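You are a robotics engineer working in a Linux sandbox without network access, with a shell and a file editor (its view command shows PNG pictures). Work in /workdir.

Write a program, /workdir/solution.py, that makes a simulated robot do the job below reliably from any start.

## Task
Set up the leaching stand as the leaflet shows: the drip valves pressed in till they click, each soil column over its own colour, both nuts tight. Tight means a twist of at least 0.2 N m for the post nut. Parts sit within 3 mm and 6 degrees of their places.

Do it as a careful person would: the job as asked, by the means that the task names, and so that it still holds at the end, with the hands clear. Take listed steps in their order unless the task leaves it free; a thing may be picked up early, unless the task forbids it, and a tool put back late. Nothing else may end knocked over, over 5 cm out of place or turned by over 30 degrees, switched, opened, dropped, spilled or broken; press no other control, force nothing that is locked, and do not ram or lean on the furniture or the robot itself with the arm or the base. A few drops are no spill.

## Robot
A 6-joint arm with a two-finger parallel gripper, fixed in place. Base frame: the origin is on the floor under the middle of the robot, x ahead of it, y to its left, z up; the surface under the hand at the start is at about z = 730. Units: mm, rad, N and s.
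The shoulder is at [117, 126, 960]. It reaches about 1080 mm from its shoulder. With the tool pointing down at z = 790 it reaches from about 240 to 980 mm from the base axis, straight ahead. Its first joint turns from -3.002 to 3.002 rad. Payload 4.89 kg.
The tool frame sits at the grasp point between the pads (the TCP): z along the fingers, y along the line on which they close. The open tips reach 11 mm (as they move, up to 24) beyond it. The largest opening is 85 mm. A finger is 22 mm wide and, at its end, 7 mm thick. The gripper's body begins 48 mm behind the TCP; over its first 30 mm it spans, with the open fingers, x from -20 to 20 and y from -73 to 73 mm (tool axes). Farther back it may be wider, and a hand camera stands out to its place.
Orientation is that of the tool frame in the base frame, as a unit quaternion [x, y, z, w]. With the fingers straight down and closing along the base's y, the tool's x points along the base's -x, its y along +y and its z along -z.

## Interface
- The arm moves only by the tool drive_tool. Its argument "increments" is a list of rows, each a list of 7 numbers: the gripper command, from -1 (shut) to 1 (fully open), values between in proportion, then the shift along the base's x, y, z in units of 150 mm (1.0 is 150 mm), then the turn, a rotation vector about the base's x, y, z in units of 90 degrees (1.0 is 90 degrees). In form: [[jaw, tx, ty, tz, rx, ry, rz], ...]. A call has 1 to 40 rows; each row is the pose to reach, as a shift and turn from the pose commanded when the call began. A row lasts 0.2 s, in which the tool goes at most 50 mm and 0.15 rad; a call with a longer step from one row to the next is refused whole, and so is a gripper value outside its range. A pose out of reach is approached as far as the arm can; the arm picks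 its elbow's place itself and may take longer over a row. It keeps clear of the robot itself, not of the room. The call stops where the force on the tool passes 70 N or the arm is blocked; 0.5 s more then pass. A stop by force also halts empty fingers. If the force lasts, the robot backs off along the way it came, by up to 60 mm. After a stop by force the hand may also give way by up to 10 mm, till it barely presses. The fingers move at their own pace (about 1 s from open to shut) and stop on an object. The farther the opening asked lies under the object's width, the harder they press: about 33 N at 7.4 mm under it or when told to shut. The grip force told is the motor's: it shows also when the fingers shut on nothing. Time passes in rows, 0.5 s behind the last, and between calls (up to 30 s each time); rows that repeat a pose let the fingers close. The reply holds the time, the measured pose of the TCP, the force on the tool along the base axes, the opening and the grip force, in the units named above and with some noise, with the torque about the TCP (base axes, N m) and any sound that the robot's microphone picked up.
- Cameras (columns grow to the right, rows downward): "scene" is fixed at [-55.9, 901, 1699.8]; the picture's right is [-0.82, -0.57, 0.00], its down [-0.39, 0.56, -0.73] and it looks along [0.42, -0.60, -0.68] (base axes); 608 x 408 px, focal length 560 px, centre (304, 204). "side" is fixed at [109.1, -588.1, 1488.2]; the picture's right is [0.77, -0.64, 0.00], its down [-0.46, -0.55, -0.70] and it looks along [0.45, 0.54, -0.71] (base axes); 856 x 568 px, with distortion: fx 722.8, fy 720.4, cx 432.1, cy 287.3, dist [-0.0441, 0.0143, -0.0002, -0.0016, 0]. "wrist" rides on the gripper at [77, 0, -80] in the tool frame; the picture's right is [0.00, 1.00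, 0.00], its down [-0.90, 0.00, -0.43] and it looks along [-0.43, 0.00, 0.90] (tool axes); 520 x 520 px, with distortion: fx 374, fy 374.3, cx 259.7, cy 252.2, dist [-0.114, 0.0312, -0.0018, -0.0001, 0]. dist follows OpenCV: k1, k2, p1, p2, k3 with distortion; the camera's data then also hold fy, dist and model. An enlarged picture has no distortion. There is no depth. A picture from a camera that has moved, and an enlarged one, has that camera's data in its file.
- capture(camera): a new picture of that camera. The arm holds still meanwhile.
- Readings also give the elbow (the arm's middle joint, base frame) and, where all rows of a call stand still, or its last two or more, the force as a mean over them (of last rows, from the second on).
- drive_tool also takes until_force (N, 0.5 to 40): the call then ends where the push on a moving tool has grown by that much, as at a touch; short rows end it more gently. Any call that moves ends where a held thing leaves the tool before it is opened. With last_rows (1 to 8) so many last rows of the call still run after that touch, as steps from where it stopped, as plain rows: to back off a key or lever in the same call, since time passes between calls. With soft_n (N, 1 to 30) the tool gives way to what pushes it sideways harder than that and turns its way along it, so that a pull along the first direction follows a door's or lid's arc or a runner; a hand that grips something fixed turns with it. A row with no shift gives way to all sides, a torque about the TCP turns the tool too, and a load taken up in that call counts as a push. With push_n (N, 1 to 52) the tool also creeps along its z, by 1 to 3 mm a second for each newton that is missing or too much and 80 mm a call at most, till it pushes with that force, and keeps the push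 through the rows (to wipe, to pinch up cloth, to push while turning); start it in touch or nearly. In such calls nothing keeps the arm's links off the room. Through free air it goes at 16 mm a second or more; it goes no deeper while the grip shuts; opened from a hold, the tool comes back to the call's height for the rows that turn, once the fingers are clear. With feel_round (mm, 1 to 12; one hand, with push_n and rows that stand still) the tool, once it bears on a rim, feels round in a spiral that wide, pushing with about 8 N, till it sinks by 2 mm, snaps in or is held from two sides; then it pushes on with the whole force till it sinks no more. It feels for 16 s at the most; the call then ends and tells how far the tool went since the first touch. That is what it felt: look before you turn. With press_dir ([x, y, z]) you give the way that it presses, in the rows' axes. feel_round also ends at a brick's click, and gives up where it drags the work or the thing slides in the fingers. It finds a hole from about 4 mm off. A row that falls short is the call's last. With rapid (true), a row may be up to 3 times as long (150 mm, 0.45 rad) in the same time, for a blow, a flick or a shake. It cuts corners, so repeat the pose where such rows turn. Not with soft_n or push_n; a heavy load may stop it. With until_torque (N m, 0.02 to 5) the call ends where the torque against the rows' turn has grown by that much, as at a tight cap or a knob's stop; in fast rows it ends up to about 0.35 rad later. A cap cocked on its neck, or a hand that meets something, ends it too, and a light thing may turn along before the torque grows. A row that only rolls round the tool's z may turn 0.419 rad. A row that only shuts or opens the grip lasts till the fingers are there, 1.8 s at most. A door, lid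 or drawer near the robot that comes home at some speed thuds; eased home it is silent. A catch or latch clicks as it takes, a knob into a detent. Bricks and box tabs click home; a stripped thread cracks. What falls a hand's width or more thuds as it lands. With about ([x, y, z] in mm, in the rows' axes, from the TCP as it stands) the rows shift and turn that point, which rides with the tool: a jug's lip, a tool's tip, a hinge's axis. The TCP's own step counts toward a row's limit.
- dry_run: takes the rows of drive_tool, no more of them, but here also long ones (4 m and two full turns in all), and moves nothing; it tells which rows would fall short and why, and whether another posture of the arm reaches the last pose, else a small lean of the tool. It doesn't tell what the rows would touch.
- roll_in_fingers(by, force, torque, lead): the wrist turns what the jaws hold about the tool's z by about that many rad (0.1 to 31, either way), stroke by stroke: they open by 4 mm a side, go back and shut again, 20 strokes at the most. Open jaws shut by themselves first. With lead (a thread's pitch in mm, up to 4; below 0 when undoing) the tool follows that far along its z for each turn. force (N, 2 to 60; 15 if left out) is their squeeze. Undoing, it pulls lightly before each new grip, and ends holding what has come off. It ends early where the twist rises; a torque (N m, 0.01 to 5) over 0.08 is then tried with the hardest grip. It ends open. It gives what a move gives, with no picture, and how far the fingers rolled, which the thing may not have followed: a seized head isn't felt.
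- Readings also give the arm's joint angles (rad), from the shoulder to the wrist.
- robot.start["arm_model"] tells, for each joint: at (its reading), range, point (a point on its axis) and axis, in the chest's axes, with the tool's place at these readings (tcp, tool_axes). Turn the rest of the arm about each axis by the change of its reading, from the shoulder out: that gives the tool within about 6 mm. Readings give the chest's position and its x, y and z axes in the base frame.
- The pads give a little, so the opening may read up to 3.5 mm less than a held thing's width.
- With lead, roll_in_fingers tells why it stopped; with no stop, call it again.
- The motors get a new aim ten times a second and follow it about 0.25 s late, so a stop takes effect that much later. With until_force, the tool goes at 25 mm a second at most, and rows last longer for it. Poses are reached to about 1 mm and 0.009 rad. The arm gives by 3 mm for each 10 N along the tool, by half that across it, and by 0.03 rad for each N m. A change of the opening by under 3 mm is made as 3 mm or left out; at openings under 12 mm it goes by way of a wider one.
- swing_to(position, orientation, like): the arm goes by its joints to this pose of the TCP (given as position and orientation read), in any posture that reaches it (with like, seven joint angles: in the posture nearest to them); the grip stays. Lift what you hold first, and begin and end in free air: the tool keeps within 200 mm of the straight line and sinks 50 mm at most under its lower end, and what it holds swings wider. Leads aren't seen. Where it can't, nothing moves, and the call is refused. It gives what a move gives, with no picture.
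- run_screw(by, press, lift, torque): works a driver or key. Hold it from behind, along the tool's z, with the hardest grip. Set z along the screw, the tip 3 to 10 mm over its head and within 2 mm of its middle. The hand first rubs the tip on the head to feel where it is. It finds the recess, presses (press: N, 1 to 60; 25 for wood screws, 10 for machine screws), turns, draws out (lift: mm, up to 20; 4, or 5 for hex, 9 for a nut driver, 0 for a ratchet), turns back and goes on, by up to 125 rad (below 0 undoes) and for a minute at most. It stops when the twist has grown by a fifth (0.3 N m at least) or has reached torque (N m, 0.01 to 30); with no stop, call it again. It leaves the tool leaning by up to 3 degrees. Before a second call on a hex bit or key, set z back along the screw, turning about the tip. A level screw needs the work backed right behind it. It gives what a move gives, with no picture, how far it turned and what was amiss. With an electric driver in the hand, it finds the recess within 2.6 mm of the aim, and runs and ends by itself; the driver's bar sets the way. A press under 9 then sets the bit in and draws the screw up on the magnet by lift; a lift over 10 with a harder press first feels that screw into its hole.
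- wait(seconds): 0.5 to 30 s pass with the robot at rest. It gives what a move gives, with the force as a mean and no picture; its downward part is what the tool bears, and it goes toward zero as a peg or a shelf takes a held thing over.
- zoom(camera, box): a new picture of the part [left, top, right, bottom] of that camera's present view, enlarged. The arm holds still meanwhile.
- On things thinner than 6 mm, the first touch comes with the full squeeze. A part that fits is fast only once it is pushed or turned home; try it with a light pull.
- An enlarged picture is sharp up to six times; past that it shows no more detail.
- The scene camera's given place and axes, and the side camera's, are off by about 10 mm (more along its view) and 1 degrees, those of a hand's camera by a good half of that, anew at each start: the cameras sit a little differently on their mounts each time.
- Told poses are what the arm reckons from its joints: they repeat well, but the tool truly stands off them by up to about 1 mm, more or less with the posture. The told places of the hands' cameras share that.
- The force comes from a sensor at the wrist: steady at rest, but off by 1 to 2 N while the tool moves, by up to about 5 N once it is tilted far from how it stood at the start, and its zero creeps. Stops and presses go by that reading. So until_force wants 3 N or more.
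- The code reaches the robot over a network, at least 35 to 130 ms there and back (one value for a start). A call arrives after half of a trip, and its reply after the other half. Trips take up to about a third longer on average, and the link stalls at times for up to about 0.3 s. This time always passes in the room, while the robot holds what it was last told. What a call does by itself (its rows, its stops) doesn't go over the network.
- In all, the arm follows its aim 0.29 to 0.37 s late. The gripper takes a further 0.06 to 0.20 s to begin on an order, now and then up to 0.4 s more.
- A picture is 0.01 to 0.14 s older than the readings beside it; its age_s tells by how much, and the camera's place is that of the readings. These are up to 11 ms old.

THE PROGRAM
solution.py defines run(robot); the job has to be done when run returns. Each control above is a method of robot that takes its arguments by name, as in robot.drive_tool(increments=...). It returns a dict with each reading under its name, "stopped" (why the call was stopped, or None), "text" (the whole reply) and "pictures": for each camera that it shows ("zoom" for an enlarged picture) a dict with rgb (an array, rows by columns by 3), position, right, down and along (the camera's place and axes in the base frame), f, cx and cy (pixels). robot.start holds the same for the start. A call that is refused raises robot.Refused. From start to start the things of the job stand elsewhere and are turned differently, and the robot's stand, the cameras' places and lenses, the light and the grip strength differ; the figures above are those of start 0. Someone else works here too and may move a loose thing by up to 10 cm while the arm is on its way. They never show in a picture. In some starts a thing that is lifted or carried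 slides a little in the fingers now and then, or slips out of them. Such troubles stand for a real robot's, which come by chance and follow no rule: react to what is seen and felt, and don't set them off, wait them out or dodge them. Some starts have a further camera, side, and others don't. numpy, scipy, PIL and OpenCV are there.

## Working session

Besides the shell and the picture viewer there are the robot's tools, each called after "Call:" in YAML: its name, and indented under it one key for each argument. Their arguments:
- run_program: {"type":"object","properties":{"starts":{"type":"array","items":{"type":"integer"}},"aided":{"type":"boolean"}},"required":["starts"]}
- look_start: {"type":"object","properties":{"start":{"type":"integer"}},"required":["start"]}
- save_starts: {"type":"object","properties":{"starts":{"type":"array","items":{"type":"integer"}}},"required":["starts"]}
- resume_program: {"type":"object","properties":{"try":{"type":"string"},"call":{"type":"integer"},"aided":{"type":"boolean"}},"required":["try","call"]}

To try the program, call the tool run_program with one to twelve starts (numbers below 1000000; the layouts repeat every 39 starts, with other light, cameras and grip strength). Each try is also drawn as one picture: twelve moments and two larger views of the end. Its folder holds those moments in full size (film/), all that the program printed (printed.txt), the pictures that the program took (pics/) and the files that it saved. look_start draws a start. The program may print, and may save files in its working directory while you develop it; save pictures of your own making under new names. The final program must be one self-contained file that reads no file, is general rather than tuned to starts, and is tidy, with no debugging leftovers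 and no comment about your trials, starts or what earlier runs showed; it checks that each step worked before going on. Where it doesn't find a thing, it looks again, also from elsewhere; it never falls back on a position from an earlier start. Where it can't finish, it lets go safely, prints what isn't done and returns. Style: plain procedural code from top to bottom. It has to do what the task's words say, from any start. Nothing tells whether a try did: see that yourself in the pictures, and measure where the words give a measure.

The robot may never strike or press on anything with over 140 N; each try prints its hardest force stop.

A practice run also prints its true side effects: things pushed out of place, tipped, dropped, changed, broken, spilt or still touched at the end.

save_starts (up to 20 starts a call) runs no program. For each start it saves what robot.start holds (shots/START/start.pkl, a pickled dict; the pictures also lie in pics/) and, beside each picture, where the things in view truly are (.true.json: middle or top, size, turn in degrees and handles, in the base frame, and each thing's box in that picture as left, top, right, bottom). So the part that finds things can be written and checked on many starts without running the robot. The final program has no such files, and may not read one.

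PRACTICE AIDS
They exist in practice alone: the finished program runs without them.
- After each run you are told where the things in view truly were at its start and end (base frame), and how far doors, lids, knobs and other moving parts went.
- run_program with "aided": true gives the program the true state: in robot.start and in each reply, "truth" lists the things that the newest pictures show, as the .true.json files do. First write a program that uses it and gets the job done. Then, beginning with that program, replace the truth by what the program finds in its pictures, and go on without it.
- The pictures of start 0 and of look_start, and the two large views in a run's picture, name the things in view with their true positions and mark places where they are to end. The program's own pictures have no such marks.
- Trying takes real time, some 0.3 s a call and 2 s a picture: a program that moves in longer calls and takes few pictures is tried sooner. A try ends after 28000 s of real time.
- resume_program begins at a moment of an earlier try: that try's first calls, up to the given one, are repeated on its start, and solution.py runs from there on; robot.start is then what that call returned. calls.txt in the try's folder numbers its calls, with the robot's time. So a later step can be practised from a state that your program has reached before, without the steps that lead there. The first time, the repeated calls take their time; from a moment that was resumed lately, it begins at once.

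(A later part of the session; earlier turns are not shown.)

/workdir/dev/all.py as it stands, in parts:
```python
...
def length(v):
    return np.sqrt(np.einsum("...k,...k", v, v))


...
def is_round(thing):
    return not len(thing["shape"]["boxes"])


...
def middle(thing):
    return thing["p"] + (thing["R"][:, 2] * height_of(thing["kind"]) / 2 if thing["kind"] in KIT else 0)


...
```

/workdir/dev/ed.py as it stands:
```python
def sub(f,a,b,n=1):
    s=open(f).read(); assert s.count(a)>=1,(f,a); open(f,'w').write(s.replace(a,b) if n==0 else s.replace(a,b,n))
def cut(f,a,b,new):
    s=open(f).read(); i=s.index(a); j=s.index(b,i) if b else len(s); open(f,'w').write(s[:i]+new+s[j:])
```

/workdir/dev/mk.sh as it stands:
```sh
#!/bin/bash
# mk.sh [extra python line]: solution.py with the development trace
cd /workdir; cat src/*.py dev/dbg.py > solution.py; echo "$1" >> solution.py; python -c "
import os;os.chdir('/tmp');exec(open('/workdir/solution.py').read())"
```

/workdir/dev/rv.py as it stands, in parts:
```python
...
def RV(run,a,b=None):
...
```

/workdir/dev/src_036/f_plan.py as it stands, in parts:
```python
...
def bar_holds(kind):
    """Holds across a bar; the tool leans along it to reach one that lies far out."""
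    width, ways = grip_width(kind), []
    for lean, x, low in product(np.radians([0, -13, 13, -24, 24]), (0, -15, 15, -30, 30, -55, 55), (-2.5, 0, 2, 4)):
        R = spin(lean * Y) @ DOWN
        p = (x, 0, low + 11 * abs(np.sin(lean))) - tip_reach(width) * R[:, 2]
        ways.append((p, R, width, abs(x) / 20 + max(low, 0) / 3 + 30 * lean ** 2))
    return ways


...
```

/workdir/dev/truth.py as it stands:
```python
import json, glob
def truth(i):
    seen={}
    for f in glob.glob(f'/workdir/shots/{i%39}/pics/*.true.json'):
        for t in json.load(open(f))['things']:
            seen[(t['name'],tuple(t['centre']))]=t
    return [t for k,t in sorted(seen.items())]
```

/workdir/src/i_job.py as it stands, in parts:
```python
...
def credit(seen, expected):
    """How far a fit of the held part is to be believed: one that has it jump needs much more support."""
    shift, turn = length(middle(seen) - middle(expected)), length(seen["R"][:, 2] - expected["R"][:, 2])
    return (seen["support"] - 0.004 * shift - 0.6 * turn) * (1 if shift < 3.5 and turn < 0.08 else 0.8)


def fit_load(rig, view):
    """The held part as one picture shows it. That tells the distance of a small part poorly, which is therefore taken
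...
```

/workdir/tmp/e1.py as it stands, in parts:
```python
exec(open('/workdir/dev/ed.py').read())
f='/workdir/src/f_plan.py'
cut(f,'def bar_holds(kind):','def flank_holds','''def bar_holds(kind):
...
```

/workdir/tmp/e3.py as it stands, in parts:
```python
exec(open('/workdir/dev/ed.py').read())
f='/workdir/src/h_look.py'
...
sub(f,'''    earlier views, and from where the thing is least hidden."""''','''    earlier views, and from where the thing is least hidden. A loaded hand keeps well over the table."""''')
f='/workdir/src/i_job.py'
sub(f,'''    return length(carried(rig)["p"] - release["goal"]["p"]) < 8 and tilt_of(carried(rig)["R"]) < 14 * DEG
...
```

```bash
cd /workdir/dev; cat > t_bar.py <<'E'
import os
os.environ['OMP_NUM_THREADS']='1'; os.environ['OPENBLAS_NUM_THREADS']='1'
from rv import *
import lib,re
from multiprocessing import Pool
cv2.setNumThreads(1)
c0=lib.credit
def c1(seen,expected):
    shift, turn = length(middle(seen) - middle(expected)), length(seen["R"][:, 2] - expected["R"][:, 2])
    return (seen["support"] - 0.004 * shift - 0.6 * turn)*(1 if shift < 3.5 and turn < 0.08 else 0.92)
def one(run):
    out=[];k=0
    for l in open(f'/workdir/runs/{run}/trace.txt'):
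        if 'fit_one' in l: bar='bar' in l; k=0
        if 'load d' in l and bar:
            k+=1
            if k>3: continue
            n=int(l.split()[0]); v=RV(run,n)[0]; rig=v['rig']
            T=v['truth']; T=T['things'] if isinstance(T,dict) else T
            T=[np.array(t['centre']) for t in T if t['name']==rig['held']['kind']]
            if not T: continue
            memo=[]
            def c(s,e): memo.append((s,e)); return c0(s,e)
            lib.credit=c; a=fit_load(rig,v); b=max(memo,key=lambda m:c1(*m))[0]
            if length(a['p']-b['p'])>1 or length(T[0]-middle(a))>3.2: out.append(f"{run} {n} {a['kind']} old {T[0]-middle(a)} {a['support']:.2f} new {T[0]-middle(b)} {b['support']:.2f} best {max(m[0]['support'] for m in memo):.2f}")
    return out
runs=[os.path.basename(d) for d in sorted(glob.glob('/workdir/runs/03[2368]_*')) if glob.glob(d+'/v*.pkl')]
with Pool(2) as p:
    for o in p.imap(one,runs):
        if o: print('\n'.join(o),flush=True)
E
timeout 570 python t_bar.py 2>&1 | cut -c1-200; C=3 S=0.8 python rv.py 038_start29 299 304 309
```

```text
038_start29 299 valve bar old [  0.65   1.71 -10.23] 0.67 new [-0.89  0.16 -0.46] 0.91 best 0.91
038_start29 304 valve bar old [-2.07 -0.03 -7.95] 0.70 new [-0.67 -0.35 -0.09] 0.91 best 0.91
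```

View /workdir/pics/m.png

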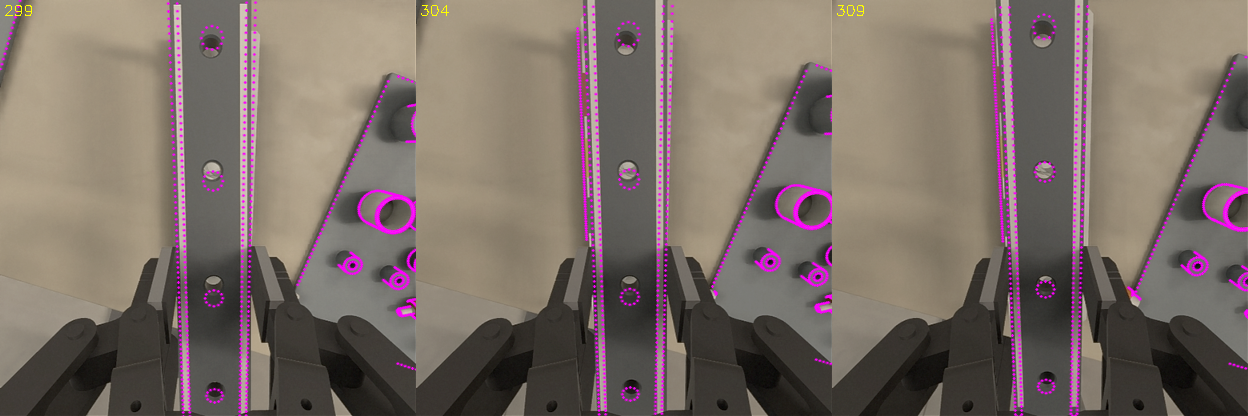

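```bash
cd /workdir; cat > tmp/e4.py <<'E'
exec(open('/workdir/dev/ed.py').read())
f='/workdir/src/i_job.py'
sub(f,'''    return (seen["support"] - 0.004 * shift - 0.6 * turn) * (1 if shift < 3.5 and turn < 0.08 else 0.8)
''','''    likely = 1 if shift < 3.5 and turn < 0.08 else 0.8 if is_round(seen) else 0.92
    return (seen["support"] - 0.004 * shift - 0.6 * turn) * likely
''')
sub(f,'needs much more support','needs more support')
sub('/workdir/src/f_plan.py','30 * lean ** 2','45 * lean ** 2')
E
python tmp/e4.py; dev/mk.sh; rm -f runs/03[02]_*/v*.pkl
```

```text
(no output)
```

Call:
run_program:
  starts: [80,84,86,88,89,90,91,93,95,96]
  aided: true

```text
start 80: the program ran to its end; ended at 2373 s after 1185 calls; force stops 0; side effects: none; picture: runs/039_start80/film.png
truly, at the start (base frame, mm): leaching stand middle [740.0, 82.0, 807.0], turned 178.0 degrees; collecting vial middle [628.0, 360.0, 765.0], turned 152.0 degrees; collecting vial middle [820.0, 336.0, 765.0], turned -180.0 degrees; collecting vial middle [873.0, 293.0, 765.0], turned 158.0 degrees; collecting vial middle [717.0, 244.0, 745.0], turned 0.0 degrees; valve bar middle [727.0, 420.0, 751.0], turned 3.0 degrees; guide bar middle [723.0, 490.0, 750.0], turned 3.0 degrees; red soil column middle [824.0, -328.0, 772.0], turned 138.0 degrees; reservoir cup middle [948.0, -103.0, 748.0], turned 93.0 degrees; yellow soil column middle [857.0, -88.0, 779.0], turned 170.0 degrees; reservoir cup middle [780.0, -171.0, 758.0], turned -90.0 degrees; green soil column middle [898.0, -328.0, 772.0], turned -49.0 degrees; reservoir cup middle [780.0, -229.0, 758.0], turned -90.0 degrees; blue soil column middle [669.0, -200.0, 779.0], turned 174.0 degrees; reservoir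 cup middle [769.0, -318.0, 758.0], turned 28.0 degrees; drip valve middle [658.0, -109.0, 748.0], turned -8.0 degrees
truly, at the end (base frame, mm): leaching stand middle [740.0, 83.0, 807.0], turned 178.0 degrees; collecting vial middle [768.0, 81.0, 766.0], turned 119.0 degrees; collecting vial middle [657.0, 86.0, 766.0], turned 158.0 degrees; collecting vial middle [712.0, 84.0, 766.0], turned 125.0 degrees; collecting vial middle [823.0, 79.0, 766.0], turned -47.0 degrees; valve bar middle [740.0, 83.0, 808.0], turned -2.0 degrees; guide bar middle [740.0, 83.0, 870.0], turned -2.0 degrees; red soil column middle [823.0, 80.0, 873.0], turned -176.0 degrees; reservoir cup middle [658.0, 86.0, 925.0], turned -105.0 degrees; yellow soil column middle [768.0, 82.0, 873.0], turned 33.0 degrees; reservoir cup middle [767.0, 82.0, 925.0], turned 128.0 degrees; green soil column middle [712.0, 84.0, 873.0], turned -96.0 degrees; reservoir cup middle [823.0, 80.0, 925.0], turned 168.0 degrees; blue soil column middle [658.0, 87.0, 873.0], turned 41.0 degrees; reservoir cup middle [713.0, 84.0, 925.0], turned -114.0 degrees; drip valve middle [767.0, 82.0, 819.0], turned 92.0 degrees
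The stand is set up.
calls 1185 sim 2372.8 real 3030 cpu 269 None

start 84: the program ran to its end; ended at 3100 s after 1335 calls; force stops 1, the hardest at 70 N; side effects: none; picture: runs/039_start84/film.png
truly, at the start (base frame, mm): leaching stand middle [578.0, 5.0, 807.0], turned 132.0 degrees; collecting vial middle [466.0, 256.0, 765.0], turned 118.0 degrees; collecting vial middle [606.0, 243.0, 765.0], turned -166.0 degrees; collecting vial middle [643.0, 295.0, 765.0], turned -134.0 degrees; collecting vial middle [537.0, 287.0, 765.0], turned -157.0 degrees; valve bar middle [611.0, 359.0, 751.0], turned -5.0 degrees; guide bar middle [616.0, 428.0, 750.0], turned -5.0 degrees; red soil column middle [460.0, -355.0, 779.0], turned 107.0 degrees; reservoir cup middle [451.0, -148.0, 748.0], turned 7.0 degrees; yellow soil column middle [594.0, -469.0, 742.0], turned 173.0 degrees; reservoir cup middle [419.0, -416.0, 749.0], turned -63.0 degrees; green soil column middle [637.0, -275.0, 779.0], turned -60.0 degrees; reservoir cup middle [789.0, -184.0, 748.0], turned 87.0 degrees; blue soil column middle [635.0, -190.0, 779.0], turned -176.0 degrees; reservoir cup middle [651.0, -431.0, 750.0], turned 16.0 degrees; drip valve middle [528.0, -291.0, 748.0], turned 173.0 degrees
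truly, at the end (base frame, mm): leaching stand middle [578.0, 6.0, 807.0], turned 132.0 degrees; collecting vial middle [597.0, -16.0, 766.0], turned 139.0 degrees; collecting vial middle [524.0, 67.0, 766.0], turned 158.0 degrees; collecting vial middle [633.0, -56.0, 766.0], turned -23.0 degrees; collecting vial middle [560.0, 26.0, 766.0], turned -156.0 degrees; valve bar middle [579.0, 5.0, 808.0], turned 132.0 degrees; guide bar middle [578.0, 6.0, 870.0], turned -49.0 degrees; red soil column middle [633.0, -56.0, 873.0], turned -64.0 degrees; reservoir cup middle [524.0, 68.0, 925.0], turned 179.0 degrees; yellow soil column middle [597.0, -15.0, 873.0], turned 47.0 degrees; reservoir cup middle [560.0, 26.0, 925.0], turned -42.0 degrees; green soil column middle [560.0, 26.0, 873.0], turned 141.0 degrees; reservoir cup middle [597.0, -15.0, 925.0], turned -137.0 degrees; blue soil column middle [524.0, 68.0, 873.0], turned -35.0 degrees; reservoir cup middle [634.0, -56.0, 925.0], turned -152.0 degrees; drip valve middle [597.0, -15.0, 819.0], turned -99.0 degrees
The stand is set up.
calls 1335 sim 3100.0 real 3965 cpu 522 None

start 86: the program ran to its end; ended at 2855 s after 1310 calls; force stops 0; side effects: none; picture: runs/039_start86/film.png
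truly, at the start (base frame, mm): leaching stand middle [662.0, -3.0, 807.0], turned -134.0 degrees; collecting vial middle [588.0, 285.0, 765.0], turned 125.0 degrees; collecting vial middle [775.0, 138.0, 745.0], turned -9.0 degrees; collecting vial middle [880.0, 270.0, 744.0], turned 92.0 degrees; collecting vial middle [544.0, 217.0, 765.0], turned 156.0 degrees; valve bar middle [777.0, 316.0, 749.0], turned -2.0 degrees; guide bar middle [696.0, 395.0, 750.0], turned -2.0 degrees; red soil column middle [854.0, -357.0, 772.0], turned 81.0 degrees; reservoir cup middle [615.0, -415.0, 758.0], turned -171.0 degrees; yellow soil column middle [765.0, -213.0, 779.0], turned -159.0 degrees; reservoir cup middle [730.0, -271.0, 758.0], turned -90.0 degrees; green soil column middle [723.0, -189.0, 779.0], turned -177.0 degrees; reservoir cup middle [672.0, -303.0, 758.0], turned 68.0 degrees; blue soil column middle [907.0, -298.0, 742.0], turned 87.0 degrees; reservoir cup middle [730.0, -387.0, 758.0], turned -90.0 degrees; drip valve middle [631.0, -202.0, 748.0], turned -91.0 degrees
truly, at the end (base frame, mm): leaching stand middle [662.0, -3.0, 807.0], turned -134.0 degrees; collecting vial middle [681.0, 17.0, 766.0], turned -39.0 degrees; collecting vial middle [720.0, 56.0, 766.0], turned -176.0 degrees; collecting vial middle [604.0, -61.0, 766.0], turned 32.0 degrees; collecting vial middle [642.0, -22.0, 766.0], turned -9.0 degrees; valve bar middle [661.0, -4.0, 808.0], turned 46.0 degrees; guide bar middle [661.0, -4.0, 870.0], turned 46.0 degrees; red soil column middle [719.0, 55.0, 873.0], turned -44.0 degrees; reservoir cup middle [719.0, 56.0, 925.0], turned 55.0 degrees; yellow soil column middle [680.0, 16.0, 873.0], turned -103.0 degrees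; reservoir cup middle [642.0, -24.0, 925.0], turned -43.0 degrees; green soil column middle [642.0, -24.0, 873.0], turned 60.0 degrees; reservoir cup middle [604.0, -62.0, 925.0], turned 34.0 degrees; blue soil column middle [604.0, -63.0, 873.0], turned 112.0 degrees; reservoir cup middle [680.0, 16.0, 925.0], turned 136.0 degrees; drip valve middle [719.0, 55.0, 819.0], turned -164.0 degrees
The stand is set up.
calls 1310 sim 2854.5 real 3732 cpu 474 None

start 88: the program ran to its end; ended at 2587 s after 1231 calls; force stops 0; side effects: none; picture: runs/039_start88/film.png
truly, at the start (base frame, mm): leaching stand middle [566.0, 19.0, 807.0], turned -40.0 degrees; collecting vial middle [417.0, 219.0, 765.0], turned 15.0 degrees; collecting vial middle [589.0, 253.0, 765.0], turned 50.0 degrees; collecting vial middle [444.0, 269.0, 765.0], turned 22.0 degrees; collecting vial middle [646.0, 207.0, 765.0], turned -96.0 degrees; valve bar middle [547.0, 321.0, 751.0], turned -9.0 degrees; guide bar middle [558.0, 390.0, 750.0], turned -9.0 degrees; red soil column middle [607.0, -383.0, 779.0], turned -116.0 degrees; reservoir cup middle [612.0, -172.0, 758.0], turned -146.0 degrees; yellow soil column middle [473.0, -360.0, 779.0], turned 93.0 degrees; reservoir cup middle [429.0, -248.0, 758.0], turned 10.0 degrees; green soil column middle [631.0, -240.0, 779.0], turned 169.0 degrees; reservoir cup middle [579.0, -318.0, 758.0], turned -89.0 degrees; blue soil column middle [693.0, -308.0, 779.0], turned -45.0 degrees; reservoir cup middle [554.0, -386.0, 758.0], turned 59.0 degrees; drip valve middle [495.0, -406.0, 748.0], turned 7.0 degrees
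truly, at the end (base frame, mm): leaching stand middle [566.0, 19.0, 807.0], turned -40.0 degrees; collecting vial middle [545.0, 37.0, 766.0], turned 105.0 degrees; collecting vial middle [629.0, -33.0, 766.0], turned 161.0 degrees; collecting vial middle [587.0, 2.0, 766.0], turned 123.0 degrees; collecting vial middle [503.0, 72.0, 766.0], turned -115.0 degrees; valve bar middle [566.0, 20.0, 808.0], turned 140.0 degrees; guide bar middle [566.0, 19.0, 870.0], turned 140.0 degrees; red soil column middle [503.0, 72.0, 873.0], turned 174.0 degrees; reservoir cup middle [588.0, 2.0, 925.0], turned -38.0 degrees; yellow soil column middle [545.0, 38.0, 873.0], turned -156.0 degrees; reservoir cup middle [630.0, -34.0, 925.0], turned -60.0 degrees; green soil column middle [587.0, 2.0, 873.0], turned -81.0 degrees; reservoir cup middle [502.0, 72.0, 925.0], turned 22.0 degrees; blue soil column middle [630.0, -33.0, 873.0], turned -115.0 degrees; reservoir cup middle [545.0, 37.0, 925.0], turned 169.0 degrees; drip valve middle [502.0, 73.0, 819.0], turned 76.0 degrees
The stand is set up.
calls 1231 sim 2586.5 real 3424 cpu 357 None

start 89: the program ran to its end; ended at 3178 s after 1409 calls; force stops 0; side effects: none; picture: runs/039_start89/film.png
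truly, at the start (base frame, mm): leaching stand middle [622.0, 138.0, 807.0], turned 120.0 degrees; collecting vial middle [551.0, 297.0, 754.0], turned 0.0 degrees; collecting vial middle [620.0, 304.0, 745.0], turned 1.0 degrees; collecting vial middle [702.0, 365.0, 765.0], turned 92.0 degrees; collecting vial middle [738.0, 451.0, 765.0], turned -82.0 degrees; valve bar middle [633.0, 483.0, 751.0], turned 10.0 degrees; guide bar middle [621.0, 552.0, 750.0], turned 10.0 degrees; red soil column middle [773.0, -42.0, 779.0], turned 15.0 degrees; reservoir cup middle [510.0, -63.0, 758.0], turned 91.0 degrees; yellow soil column middle [708.0, -181.0, 779.0], turned -142.0 degrees; reservoir cup middle [810.0, -117.0, 750.0], turned 169.0 degrees; green soil column middle [561.0, -45.0, 779.0], turned -133.0 degrees; reservoir cup middle [517.0, -253.0, 758.0], turned 124.0 degrees; blue soil column middle [760.0, -122.0, 779.0], turned -90.0 degrees; reservoir cup middle [677.0, -301.0, 749.0], turned 159.0 degrees; drip valve middle [659.0, -79.0, 748.0], turned -73.0 degrees
truly, at the end (base frame, mm): leaching stand middle [622.0, 138.0, 807.0], turned 120.0 degrees; collecting vial middle [609.0, 162.0, 766.0], turned 69.0 degrees; collecting vial middle [581.0, 209.0, 766.0], turned -138.0 degrees; collecting vial middle [636.0, 114.0, 766.0], turned -177.0 degrees; collecting vial middle [664.0, 66.0, 766.0], turned 9.0 degrees; valve bar middle [622.0, 139.0, 808.0], turned 120.0 degrees; guide bar middle [622.0, 138.0, 869.0], turned 120.0 degrees; red soil column middle [664.0, 68.0, 873.0], turned 86.0 degrees; reservoir cup middle [636.0, 114.0, 925.0], turned 162.0 degrees; yellow soil column middle [636.0, 115.0, 873.0], turned -82.0 degrees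; reservoir cup middle [665.0, 68.0, 925.0], turned -120.0 degrees; green soil column middle [609.0, 162.0, 873.0], turned -73.0 degrees; reservoir cup middle [608.0, 162.0, 925.0], turned 15.0 degrees; blue soil column middle [581.0, 210.0, 873.0], turned -3.0 degrees; reservoir cup middle [581.0, 210.0, 925.0], turned -37.0 degrees; drip valve middle [664.0, 68.0, 819.0], turned -130.0 degrees
The stand is set up.
calls 1409 sim 3178.2 real 4559 cpu 466 None

start 90: the program ran to its end; ended at 2754 s after 1226 calls; force stops 0; side effects: none; picture: runs/039_start90/film.png
truly, at the start (base frame, mm): leaching stand middle [648.0, 111.0, 807.0], turned 85.0 degrees; collecting vial middle [578.0, 335.0, 765.0], turned 166.0 degrees; collecting vial middle [718.0, 357.0, 765.0], turned -15.0 degrees; collecting vial middle [565.0, 392.0, 765.0], turned -144.0 degrees; collecting vial middle [658.0, 362.0, 765.0], turned -143.0 degrees; valve bar middle [677.0, 454.0, 751.0], turned 0.0 degrees; guide bar middle [677.0, 524.0, 750.0], turned 0.0 degrees; red soil column middle [604.0, -75.0, 772.0], turned -158.0 degrees; reservoir cup middle [716.0, -99.0, 758.0], turned -138.0 degrees; yellow soil column middle [656.0, -375.0, 742.0], turned -13.0 degrees; reservoir cup middle [792.0, -353.0, 748.0], turned -174.0 degrees; green soil column middle [572.0, -149.0, 779.0], turned 97.0 degrees; reservoir cup middle [601.0, -310.0, 758.0], turned 161.0 degrees; blue soil column middle [782.0, -176.0, 779.0], turned -99.0 degrees; reservoir cup middle [743.0, -241.0, 758.0], turned -169.0 degrees; drip valve middle [890.0, -96.0, 740.0], turned 5.0 degrees
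truly, at the end (base frame, mm): leaching stand middle [648.0, 111.0, 807.0], turned 85.0 degrees; collecting vial middle [642.0, 30.0, 766.0], turned -89.0 degrees; collecting vial middle [650.0, 139.0, 766.0], turned 140.0 degrees; collecting vial middle [646.0, 84.0, 766.0], turned -109.0 degrees; collecting vial middle [655.0, 193.0, 766.0], turned 92.0 degrees; valve bar middle [648.0, 111.0, 808.0], turned 85.0 degrees; guide bar middle [648.0, 111.0, 869.0], turned -95.0 degrees; red soil column middle [641.0, 29.0, 873.0], turned -122.0 degrees; reservoir cup middle [650.0, 139.0, 925.0], turned 128.0 degrees; yellow soil column middle [646.0, 84.0, 873.0], turned 88.0 degrees; reservoir cup middle [655.0, 194.0, 925.0], turned -142.0 degrees; green soil column middle [650.0, 139.0, 873.0], turned -27.0 degrees; reservoir cup middle [641.0, 29.0, 925.0], turned 66.0 degrees; blue soil column middle [654.0, 193.0, 873.0], turned 135.0 degrees; reservoir cup middle [646.0, 84.0, 925.0], turned 97.0 degrees; drip valve middle [655.0, 194.0, 819.0], turned 170.0 degrees
The stand is set up.
calls 1226 sim 2754.1 real 3689 cpu 376 None

start 91: the program ran to its end; ended at 2515 s after 1270 calls; force stops 0; side effects: none; picture: runs/039_start91/film.png
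truly, at the start (base frame, mm): leaching stand middle [616.0, -13.0, 807.0], turned 25.0 degrees; collecting vial middle [478.0, 145.0, 745.0], turned 178.0 degrees; collecting vial middle [513.0, 237.0, 765.0], turned -150.0 degrees; collecting vial middle [596.0, 186.0, 765.0], turned 180.0 degrees; collecting vial middle [657.0, 224.0, 765.0], turned 131.0 degrees; valve bar middle [592.0, 322.0, 751.0], turned -2.0 degrees; guide bar middle [595.0, 392.0, 750.0], turned -2.0 degrees; red soil column middle [625.0, -271.0, 779.0], turned 28.0 degrees; reservoir cup middle [489.0, -217.0, 758.0], turned -161.0 degrees; yellow soil column middle [514.0, -420.0, 779.0], turned 53.0 degrees; reservoir cup middle [730.0, -204.0, 758.0], turned 66.0 degrees; green soil column middle [458.0, -418.0, 779.0], turned 3.0 degrees; reservoir cup middle [610.0, -344.0, 758.0], turned 56.0 degrees; blue soil column middle [582.0, -483.0, 742.0], turned 28.0 degrees; reservoir cup middle [733.0, -315.0, 758.0], turned 128.0 degrees; drip valve middle [458.0, -289.0, 748.0], turned 157.0 degrees
truly, at the end (base frame, mm): leaching stand middle [615.0, -13.0, 807.0], turned 25.0 degrees; collecting vial middle [540.0, -48.0, 766.0], turned -113.0 degrees; collecting vial middle [640.0, -1.0, 766.0], turned 98.0 degrees; collecting vial middle [690.0, 22.0, 766.0], turned 45.0 degrees; collecting vial middle [590.0, -25.0, 766.0], turned 17.0 degrees; valve bar middle [616.0, -13.0, 808.0], turned -155.0 degrees; guide bar middle [616.0, -13.0, 870.0], turned -155.0 degrees; red soil column middle [541.0, -47.0, 873.0], turned 33.0 degrees; reservoir cup middle [591.0, -24.0, 925.0], turned 34.0 degrees; yellow soil column middle [591.0, -24.0, 873.0], turned 68.0 degrees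; reservoir cup middle [641.0, -1.0, 925.0], turned -120.0 degrees; green soil column middle [641.0, -1.0, 873.0], turned 18.0 degrees; reservoir cup middle [541.0, -47.0, 925.0], turned 66.0 degrees; blue soil column middle [691.0, 22.0, 873.0], turned -20.0 degrees; reservoir cup middle [691.0, 22.0, 925.0], turned -38.0 degrees; drip valve middle [541.0, -48.0, 819.0], turned 25.0 degrees
The stand is set up.
calls 1270 sim 2515.0 real 3263 cpu 259 None

start 93: the program ran to its end; ended at 2728 s after 1290 calls; force stops 0; side effects: none; picture: runs/039_start93/film.png
truly, at the start (base frame, mm): leaching stand middle [710.0, 72.0, 807.0], turned -159.0 degrees; collecting vial middle [709.0, 241.0, 745.0], turned 4.0 degrees; collecting vial middle [802.0, 260.0, 745.0], turned 4.0 degrees; collecting vial middle [828.0, 371.0, 765.0], turned -141.0 degrees; collecting vial middle [581.0, 332.0, 765.0], turned -75.0 degrees; valve bar middle [683.0, 420.0, 751.0], turned 9.0 degrees; guide bar middle [672.0, 489.0, 750.0], turned 9.0 degrees; red soil column middle [810.0, -227.0, 779.0], turned -90.0 degrees; reservoir cup middle [733.0, -223.0, 758.0], turned -64.0 degrees; yellow soil column middle [814.0, -88.0, 779.0], turned 22.0 degrees; reservoir cup middle [605.0, -185.0, 758.0], turned -70.0 degrees; green soil column middle [650.0, -260.0, 779.0], turned -147.0 degrees; reservoir cup middle [876.0, -353.0, 750.0], turned 117.0 degrees; blue soil column middle [741.0, -99.0, 779.0], turned -130.0 degrees; reservoir cup middle [706.0, -303.0, 758.0], turned -29.0 degrees; drip valve middle [594.0, -284.0, 748.0], turned -15.0 degrees
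truly, at the end (base frame, mm): leaching stand middle [710.0, 73.0, 807.0], turned -159.0 degrees; collecting vial middle [633.0, 43.0, 766.0], turned -168.0 degrees; collecting vial middle [788.0, 103.0, 766.0], turned 159.0 degrees; collecting vial middle [685.0, 62.0, 766.0], turned -101.0 degrees; collecting vial middle [736.0, 82.0, 766.0], turned -43.0 degrees; valve bar middle [710.0, 73.0, 808.0], turned 21.0 degrees; guide bar middle [710.0, 73.0, 869.0], turned 21.0 degrees; red soil column middle [788.0, 103.0, 873.0], turned 61.0 degrees; reservoir cup middle [787.0, 103.0, 925.0], turned -92.0 degrees; yellow soil column middle [736.0, 83.0, 873.0], turned -10.0 degrees; reservoir cup middle [737.0, 83.0, 925.0], turned 80.0 degrees; green soil column middle [685.0, 63.0, 873.0], turned 11.0 degrees; reservoir cup middle [633.0, 43.0, 925.0], turned 138.0 degrees; blue soil column middle [633.0, 43.0, 873.0], turned -161.0 degrees; reservoir cup middle [684.0, 64.0, 925.0], turned -58.0 degrees; drip valve middle [787.0, 103.0, 819.0], turned 129.0 degrees
The stand is set up.
calls 1290 sim 2728.2 real 3597 cpu 392 None

start 95: the program ran to its end; ended at 2964 s after 1360 calls; force stops 0; side effects: none; picture: runs/039_start95/film.png
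truly, at the start (base frame, mm): leaching stand middle [537.0, 1.0, 807.0], turned -104.0 degrees; collecting vial middle [535.0, 227.0, 765.0], turned -112.0 degrees; collecting vial middle [540.0, 279.0, 765.0], turned 115.0 degrees; collecting vial middle [693.0, 164.0, 745.0], turned -180.0 degrees; collecting vial middle [411.0, 228.0, 744.0], turned 91.0 degrees; valve bar middle [595.0, 337.0, 751.0], turned 1.0 degrees; guide bar middle [594.0, 407.0, 750.0], turned 1.0 degrees; red soil column middle [595.0, -402.0, 779.0], turned 7.0 degrees; reservoir cup middle [522.0, -245.0, 758.0], turned -42.0 degrees; yellow soil column middle [738.0, -183.0, 779.0], turned -36.0 degrees; reservoir cup middle [510.0, -366.0, 758.0], turned -89.0 degrees; green soil column middle [650.0, -234.0, 779.0], turned -130.0 degrees; reservoir cup middle [793.0, -310.0, 748.0], turned -89.0 degrees; blue soil column middle [732.0, -240.0, 779.0], turned -58.0 degrees; reservoir cup middle [469.0, -465.0, 748.0], turned -177.0 degrees; drip valve middle [656.0, -344.0, 748.0], turned -78.0 degrees
truly, at the end (base frame, mm): leaching stand middle [536.0, 1.0, 807.0], turned -104.0 degrees; collecting vial middle [543.0, 28.0, 766.0], turned 69.0 degrees; collecting vial middle [529.0, -26.0, 766.0], turned -29.0 degrees; collecting vial middle [516.0, -79.0, 766.0], turned -161.0 degrees; collecting vial middle [555.0, 81.0, 766.0], turned 3.0 degrees; valve bar middle [535.0, 1.0, 808.0], turned 76.0 degrees; guide bar middle [536.0, 1.0, 870.0], turned -103.0 degrees; red soil column middle [555.0, 82.0, 873.0], turned -136.0 degrees; reservoir cup middle [555.0, 82.0, 925.0], turned 154.0 degrees; yellow soil column middle [542.0, 28.0, 873.0], turned 160.0 degrees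; reservoir cup middle [529.0, -26.0, 925.0], turned 108.0 degrees; green soil column middle [529.0, -26.0, 873.0], turned 66.0 degrees; reservoir cup middle [542.0, 28.0, 925.0], turned -4.0 degrees; blue soil column middle [516.0, -79.0, 873.0], turned -23.0 degrees; reservoir cup middle [516.0, -79.0, 925.0], turned 9.0 degrees; drip valve middle [542.0, 28.0, 819.0], turned 91.0 degrees
The stand is set up.
calls 1360 sim 2963.8 real 3816 cpu 377 None

start 96: the program ran to its end; ended at 2557 s after 1219 calls; force stops 1, the hardest at 70 N; side effects: none; picture: runs/039_start96/film.png
truly, at the start (base frame, mm): leaching stand middle [625.0, 6.0, 807.0], turned 88.0 degrees; collecting vial middle [494.0, 127.0, 744.0], turned 106.0 degrees; collecting vial middle [651.0, 211.0, 765.0], turned -59.0 degrees; collecting vial middle [546.0, 281.0, 765.0], turned 120.0 degrees; collecting vial middle [745.0, 175.0, 745.0], turned 180.0 degrees; valve bar middle [654.0, 342.0, 751.0], turned 6.0 degrees; guide bar middle [647.0, 412.0, 750.0], turned 6.0 degrees; red soil column middle [694.0, -187.0, 779.0], turned 65.0 degrees; reservoir cup middle [637.0, -273.0, 758.0], turned 11.0 degrees; yellow soil column middle [803.0, -171.0, 772.0], turned 61.0 degrees; reservoir cup middle [710.0, -415.0, 758.0], turned 15.0 degrees; green soil column middle [569.0, -368.0, 779.0], turned -94.0 degrees; reservoir cup middle [707.0, -320.0, 758.0], turned -90.0 degrees; blue soil column middle [627.0, -378.0, 779.0], turned 126.0 degrees; reservoir cup middle [525.0, -381.0, 758.0], turned 177.0 degrees; drip valve middle [716.0, -246.0, 748.0], turned -127.0 degrees
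truly, at the end (base frame, mm): leaching stand middle [625.0, 6.0, 807.0], turned 88.0 degrees; collecting vial middle [627.0, 89.0, 766.0], turned 2.0 degrees; collecting vial middle [624.0, -22.0, 766.0], turned 148.0 degrees; collecting vial middle [626.0, 34.0, 766.0], turned -23.0 degrees; collecting vial middle [621.0, -76.0, 766.0], turned 87.0 degrees; valve bar middle [625.0, 6.0, 808.0], turned 88.0 degrees; guide bar middle [626.0, 7.0, 870.0], turned 88.0 degrees; red soil column middle [622.0, -76.0, 873.0], turned -6.0 degrees; reservoir cup middle [624.0, -22.0, 925.0], turned 108.0 degrees; yellow soil column middle [624.0, -21.0, 873.0], turned 168.0 degrees; reservoir cup middle [628.0, 88.0, 925.0], turned -68.0 degrees; green soil column middle [627.0, 33.0, 873.0], turned 13.0 degrees; reservoir cup middle [627.0, 34.0, 925.0], turned -172.0 degrees; blue soil column middle [629.0, 88.0, 873.0], turned -127.0 degrees; reservoir cup middle [621.0, -76.0, 925.0], turned -86.0 degrees; drip valve middle [624.0, -22.0, 819.0], turned -28.0 degrees
The stand is set up.
calls 1219 sim 2557.3 real 3352 cpu 326 None
```

```bash
cd /workdir; cat dev/mk.sh; cp solution.py dev/solution_dev_039.py; cat src/*.py > solution.py; python -m py_compile solution.py && echo OK; wc solution.py src/*.py; awk 'length>120' solution.py | wc -l; grep -nE "truth|open\(|pickle|imwrite|DEBUG|dbg|trace" solution.py | head -20
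```

```text
#!/bin/bash
# mk.sh [extra python line]: solution.py with the development trace
cd /workdir; cat src/*.py dev/dbg.py > solution.py; echo "$1" >> solution.py; python -c "
import os;os.chdir('/tmp');exec(open('/workdir/solution.py').read())"
OK
  1857  12698  93885 solution.py
   100    558   4039 src/a_shapes.py
   114    812   5589 src/b_kit.py
   207   1373  10579 src/c_fit.py
   331   2567  19079 src/d_search.py
   137   1088   7590 src/e_reach.py
   202   1769  11866 src/f_plan.py
   126    690   5477 src/g_move.py
   193   1323   9896 src/h_look.py
   447   2518  19770 src/i_job.py
  3714  25396 187770 total
0
```

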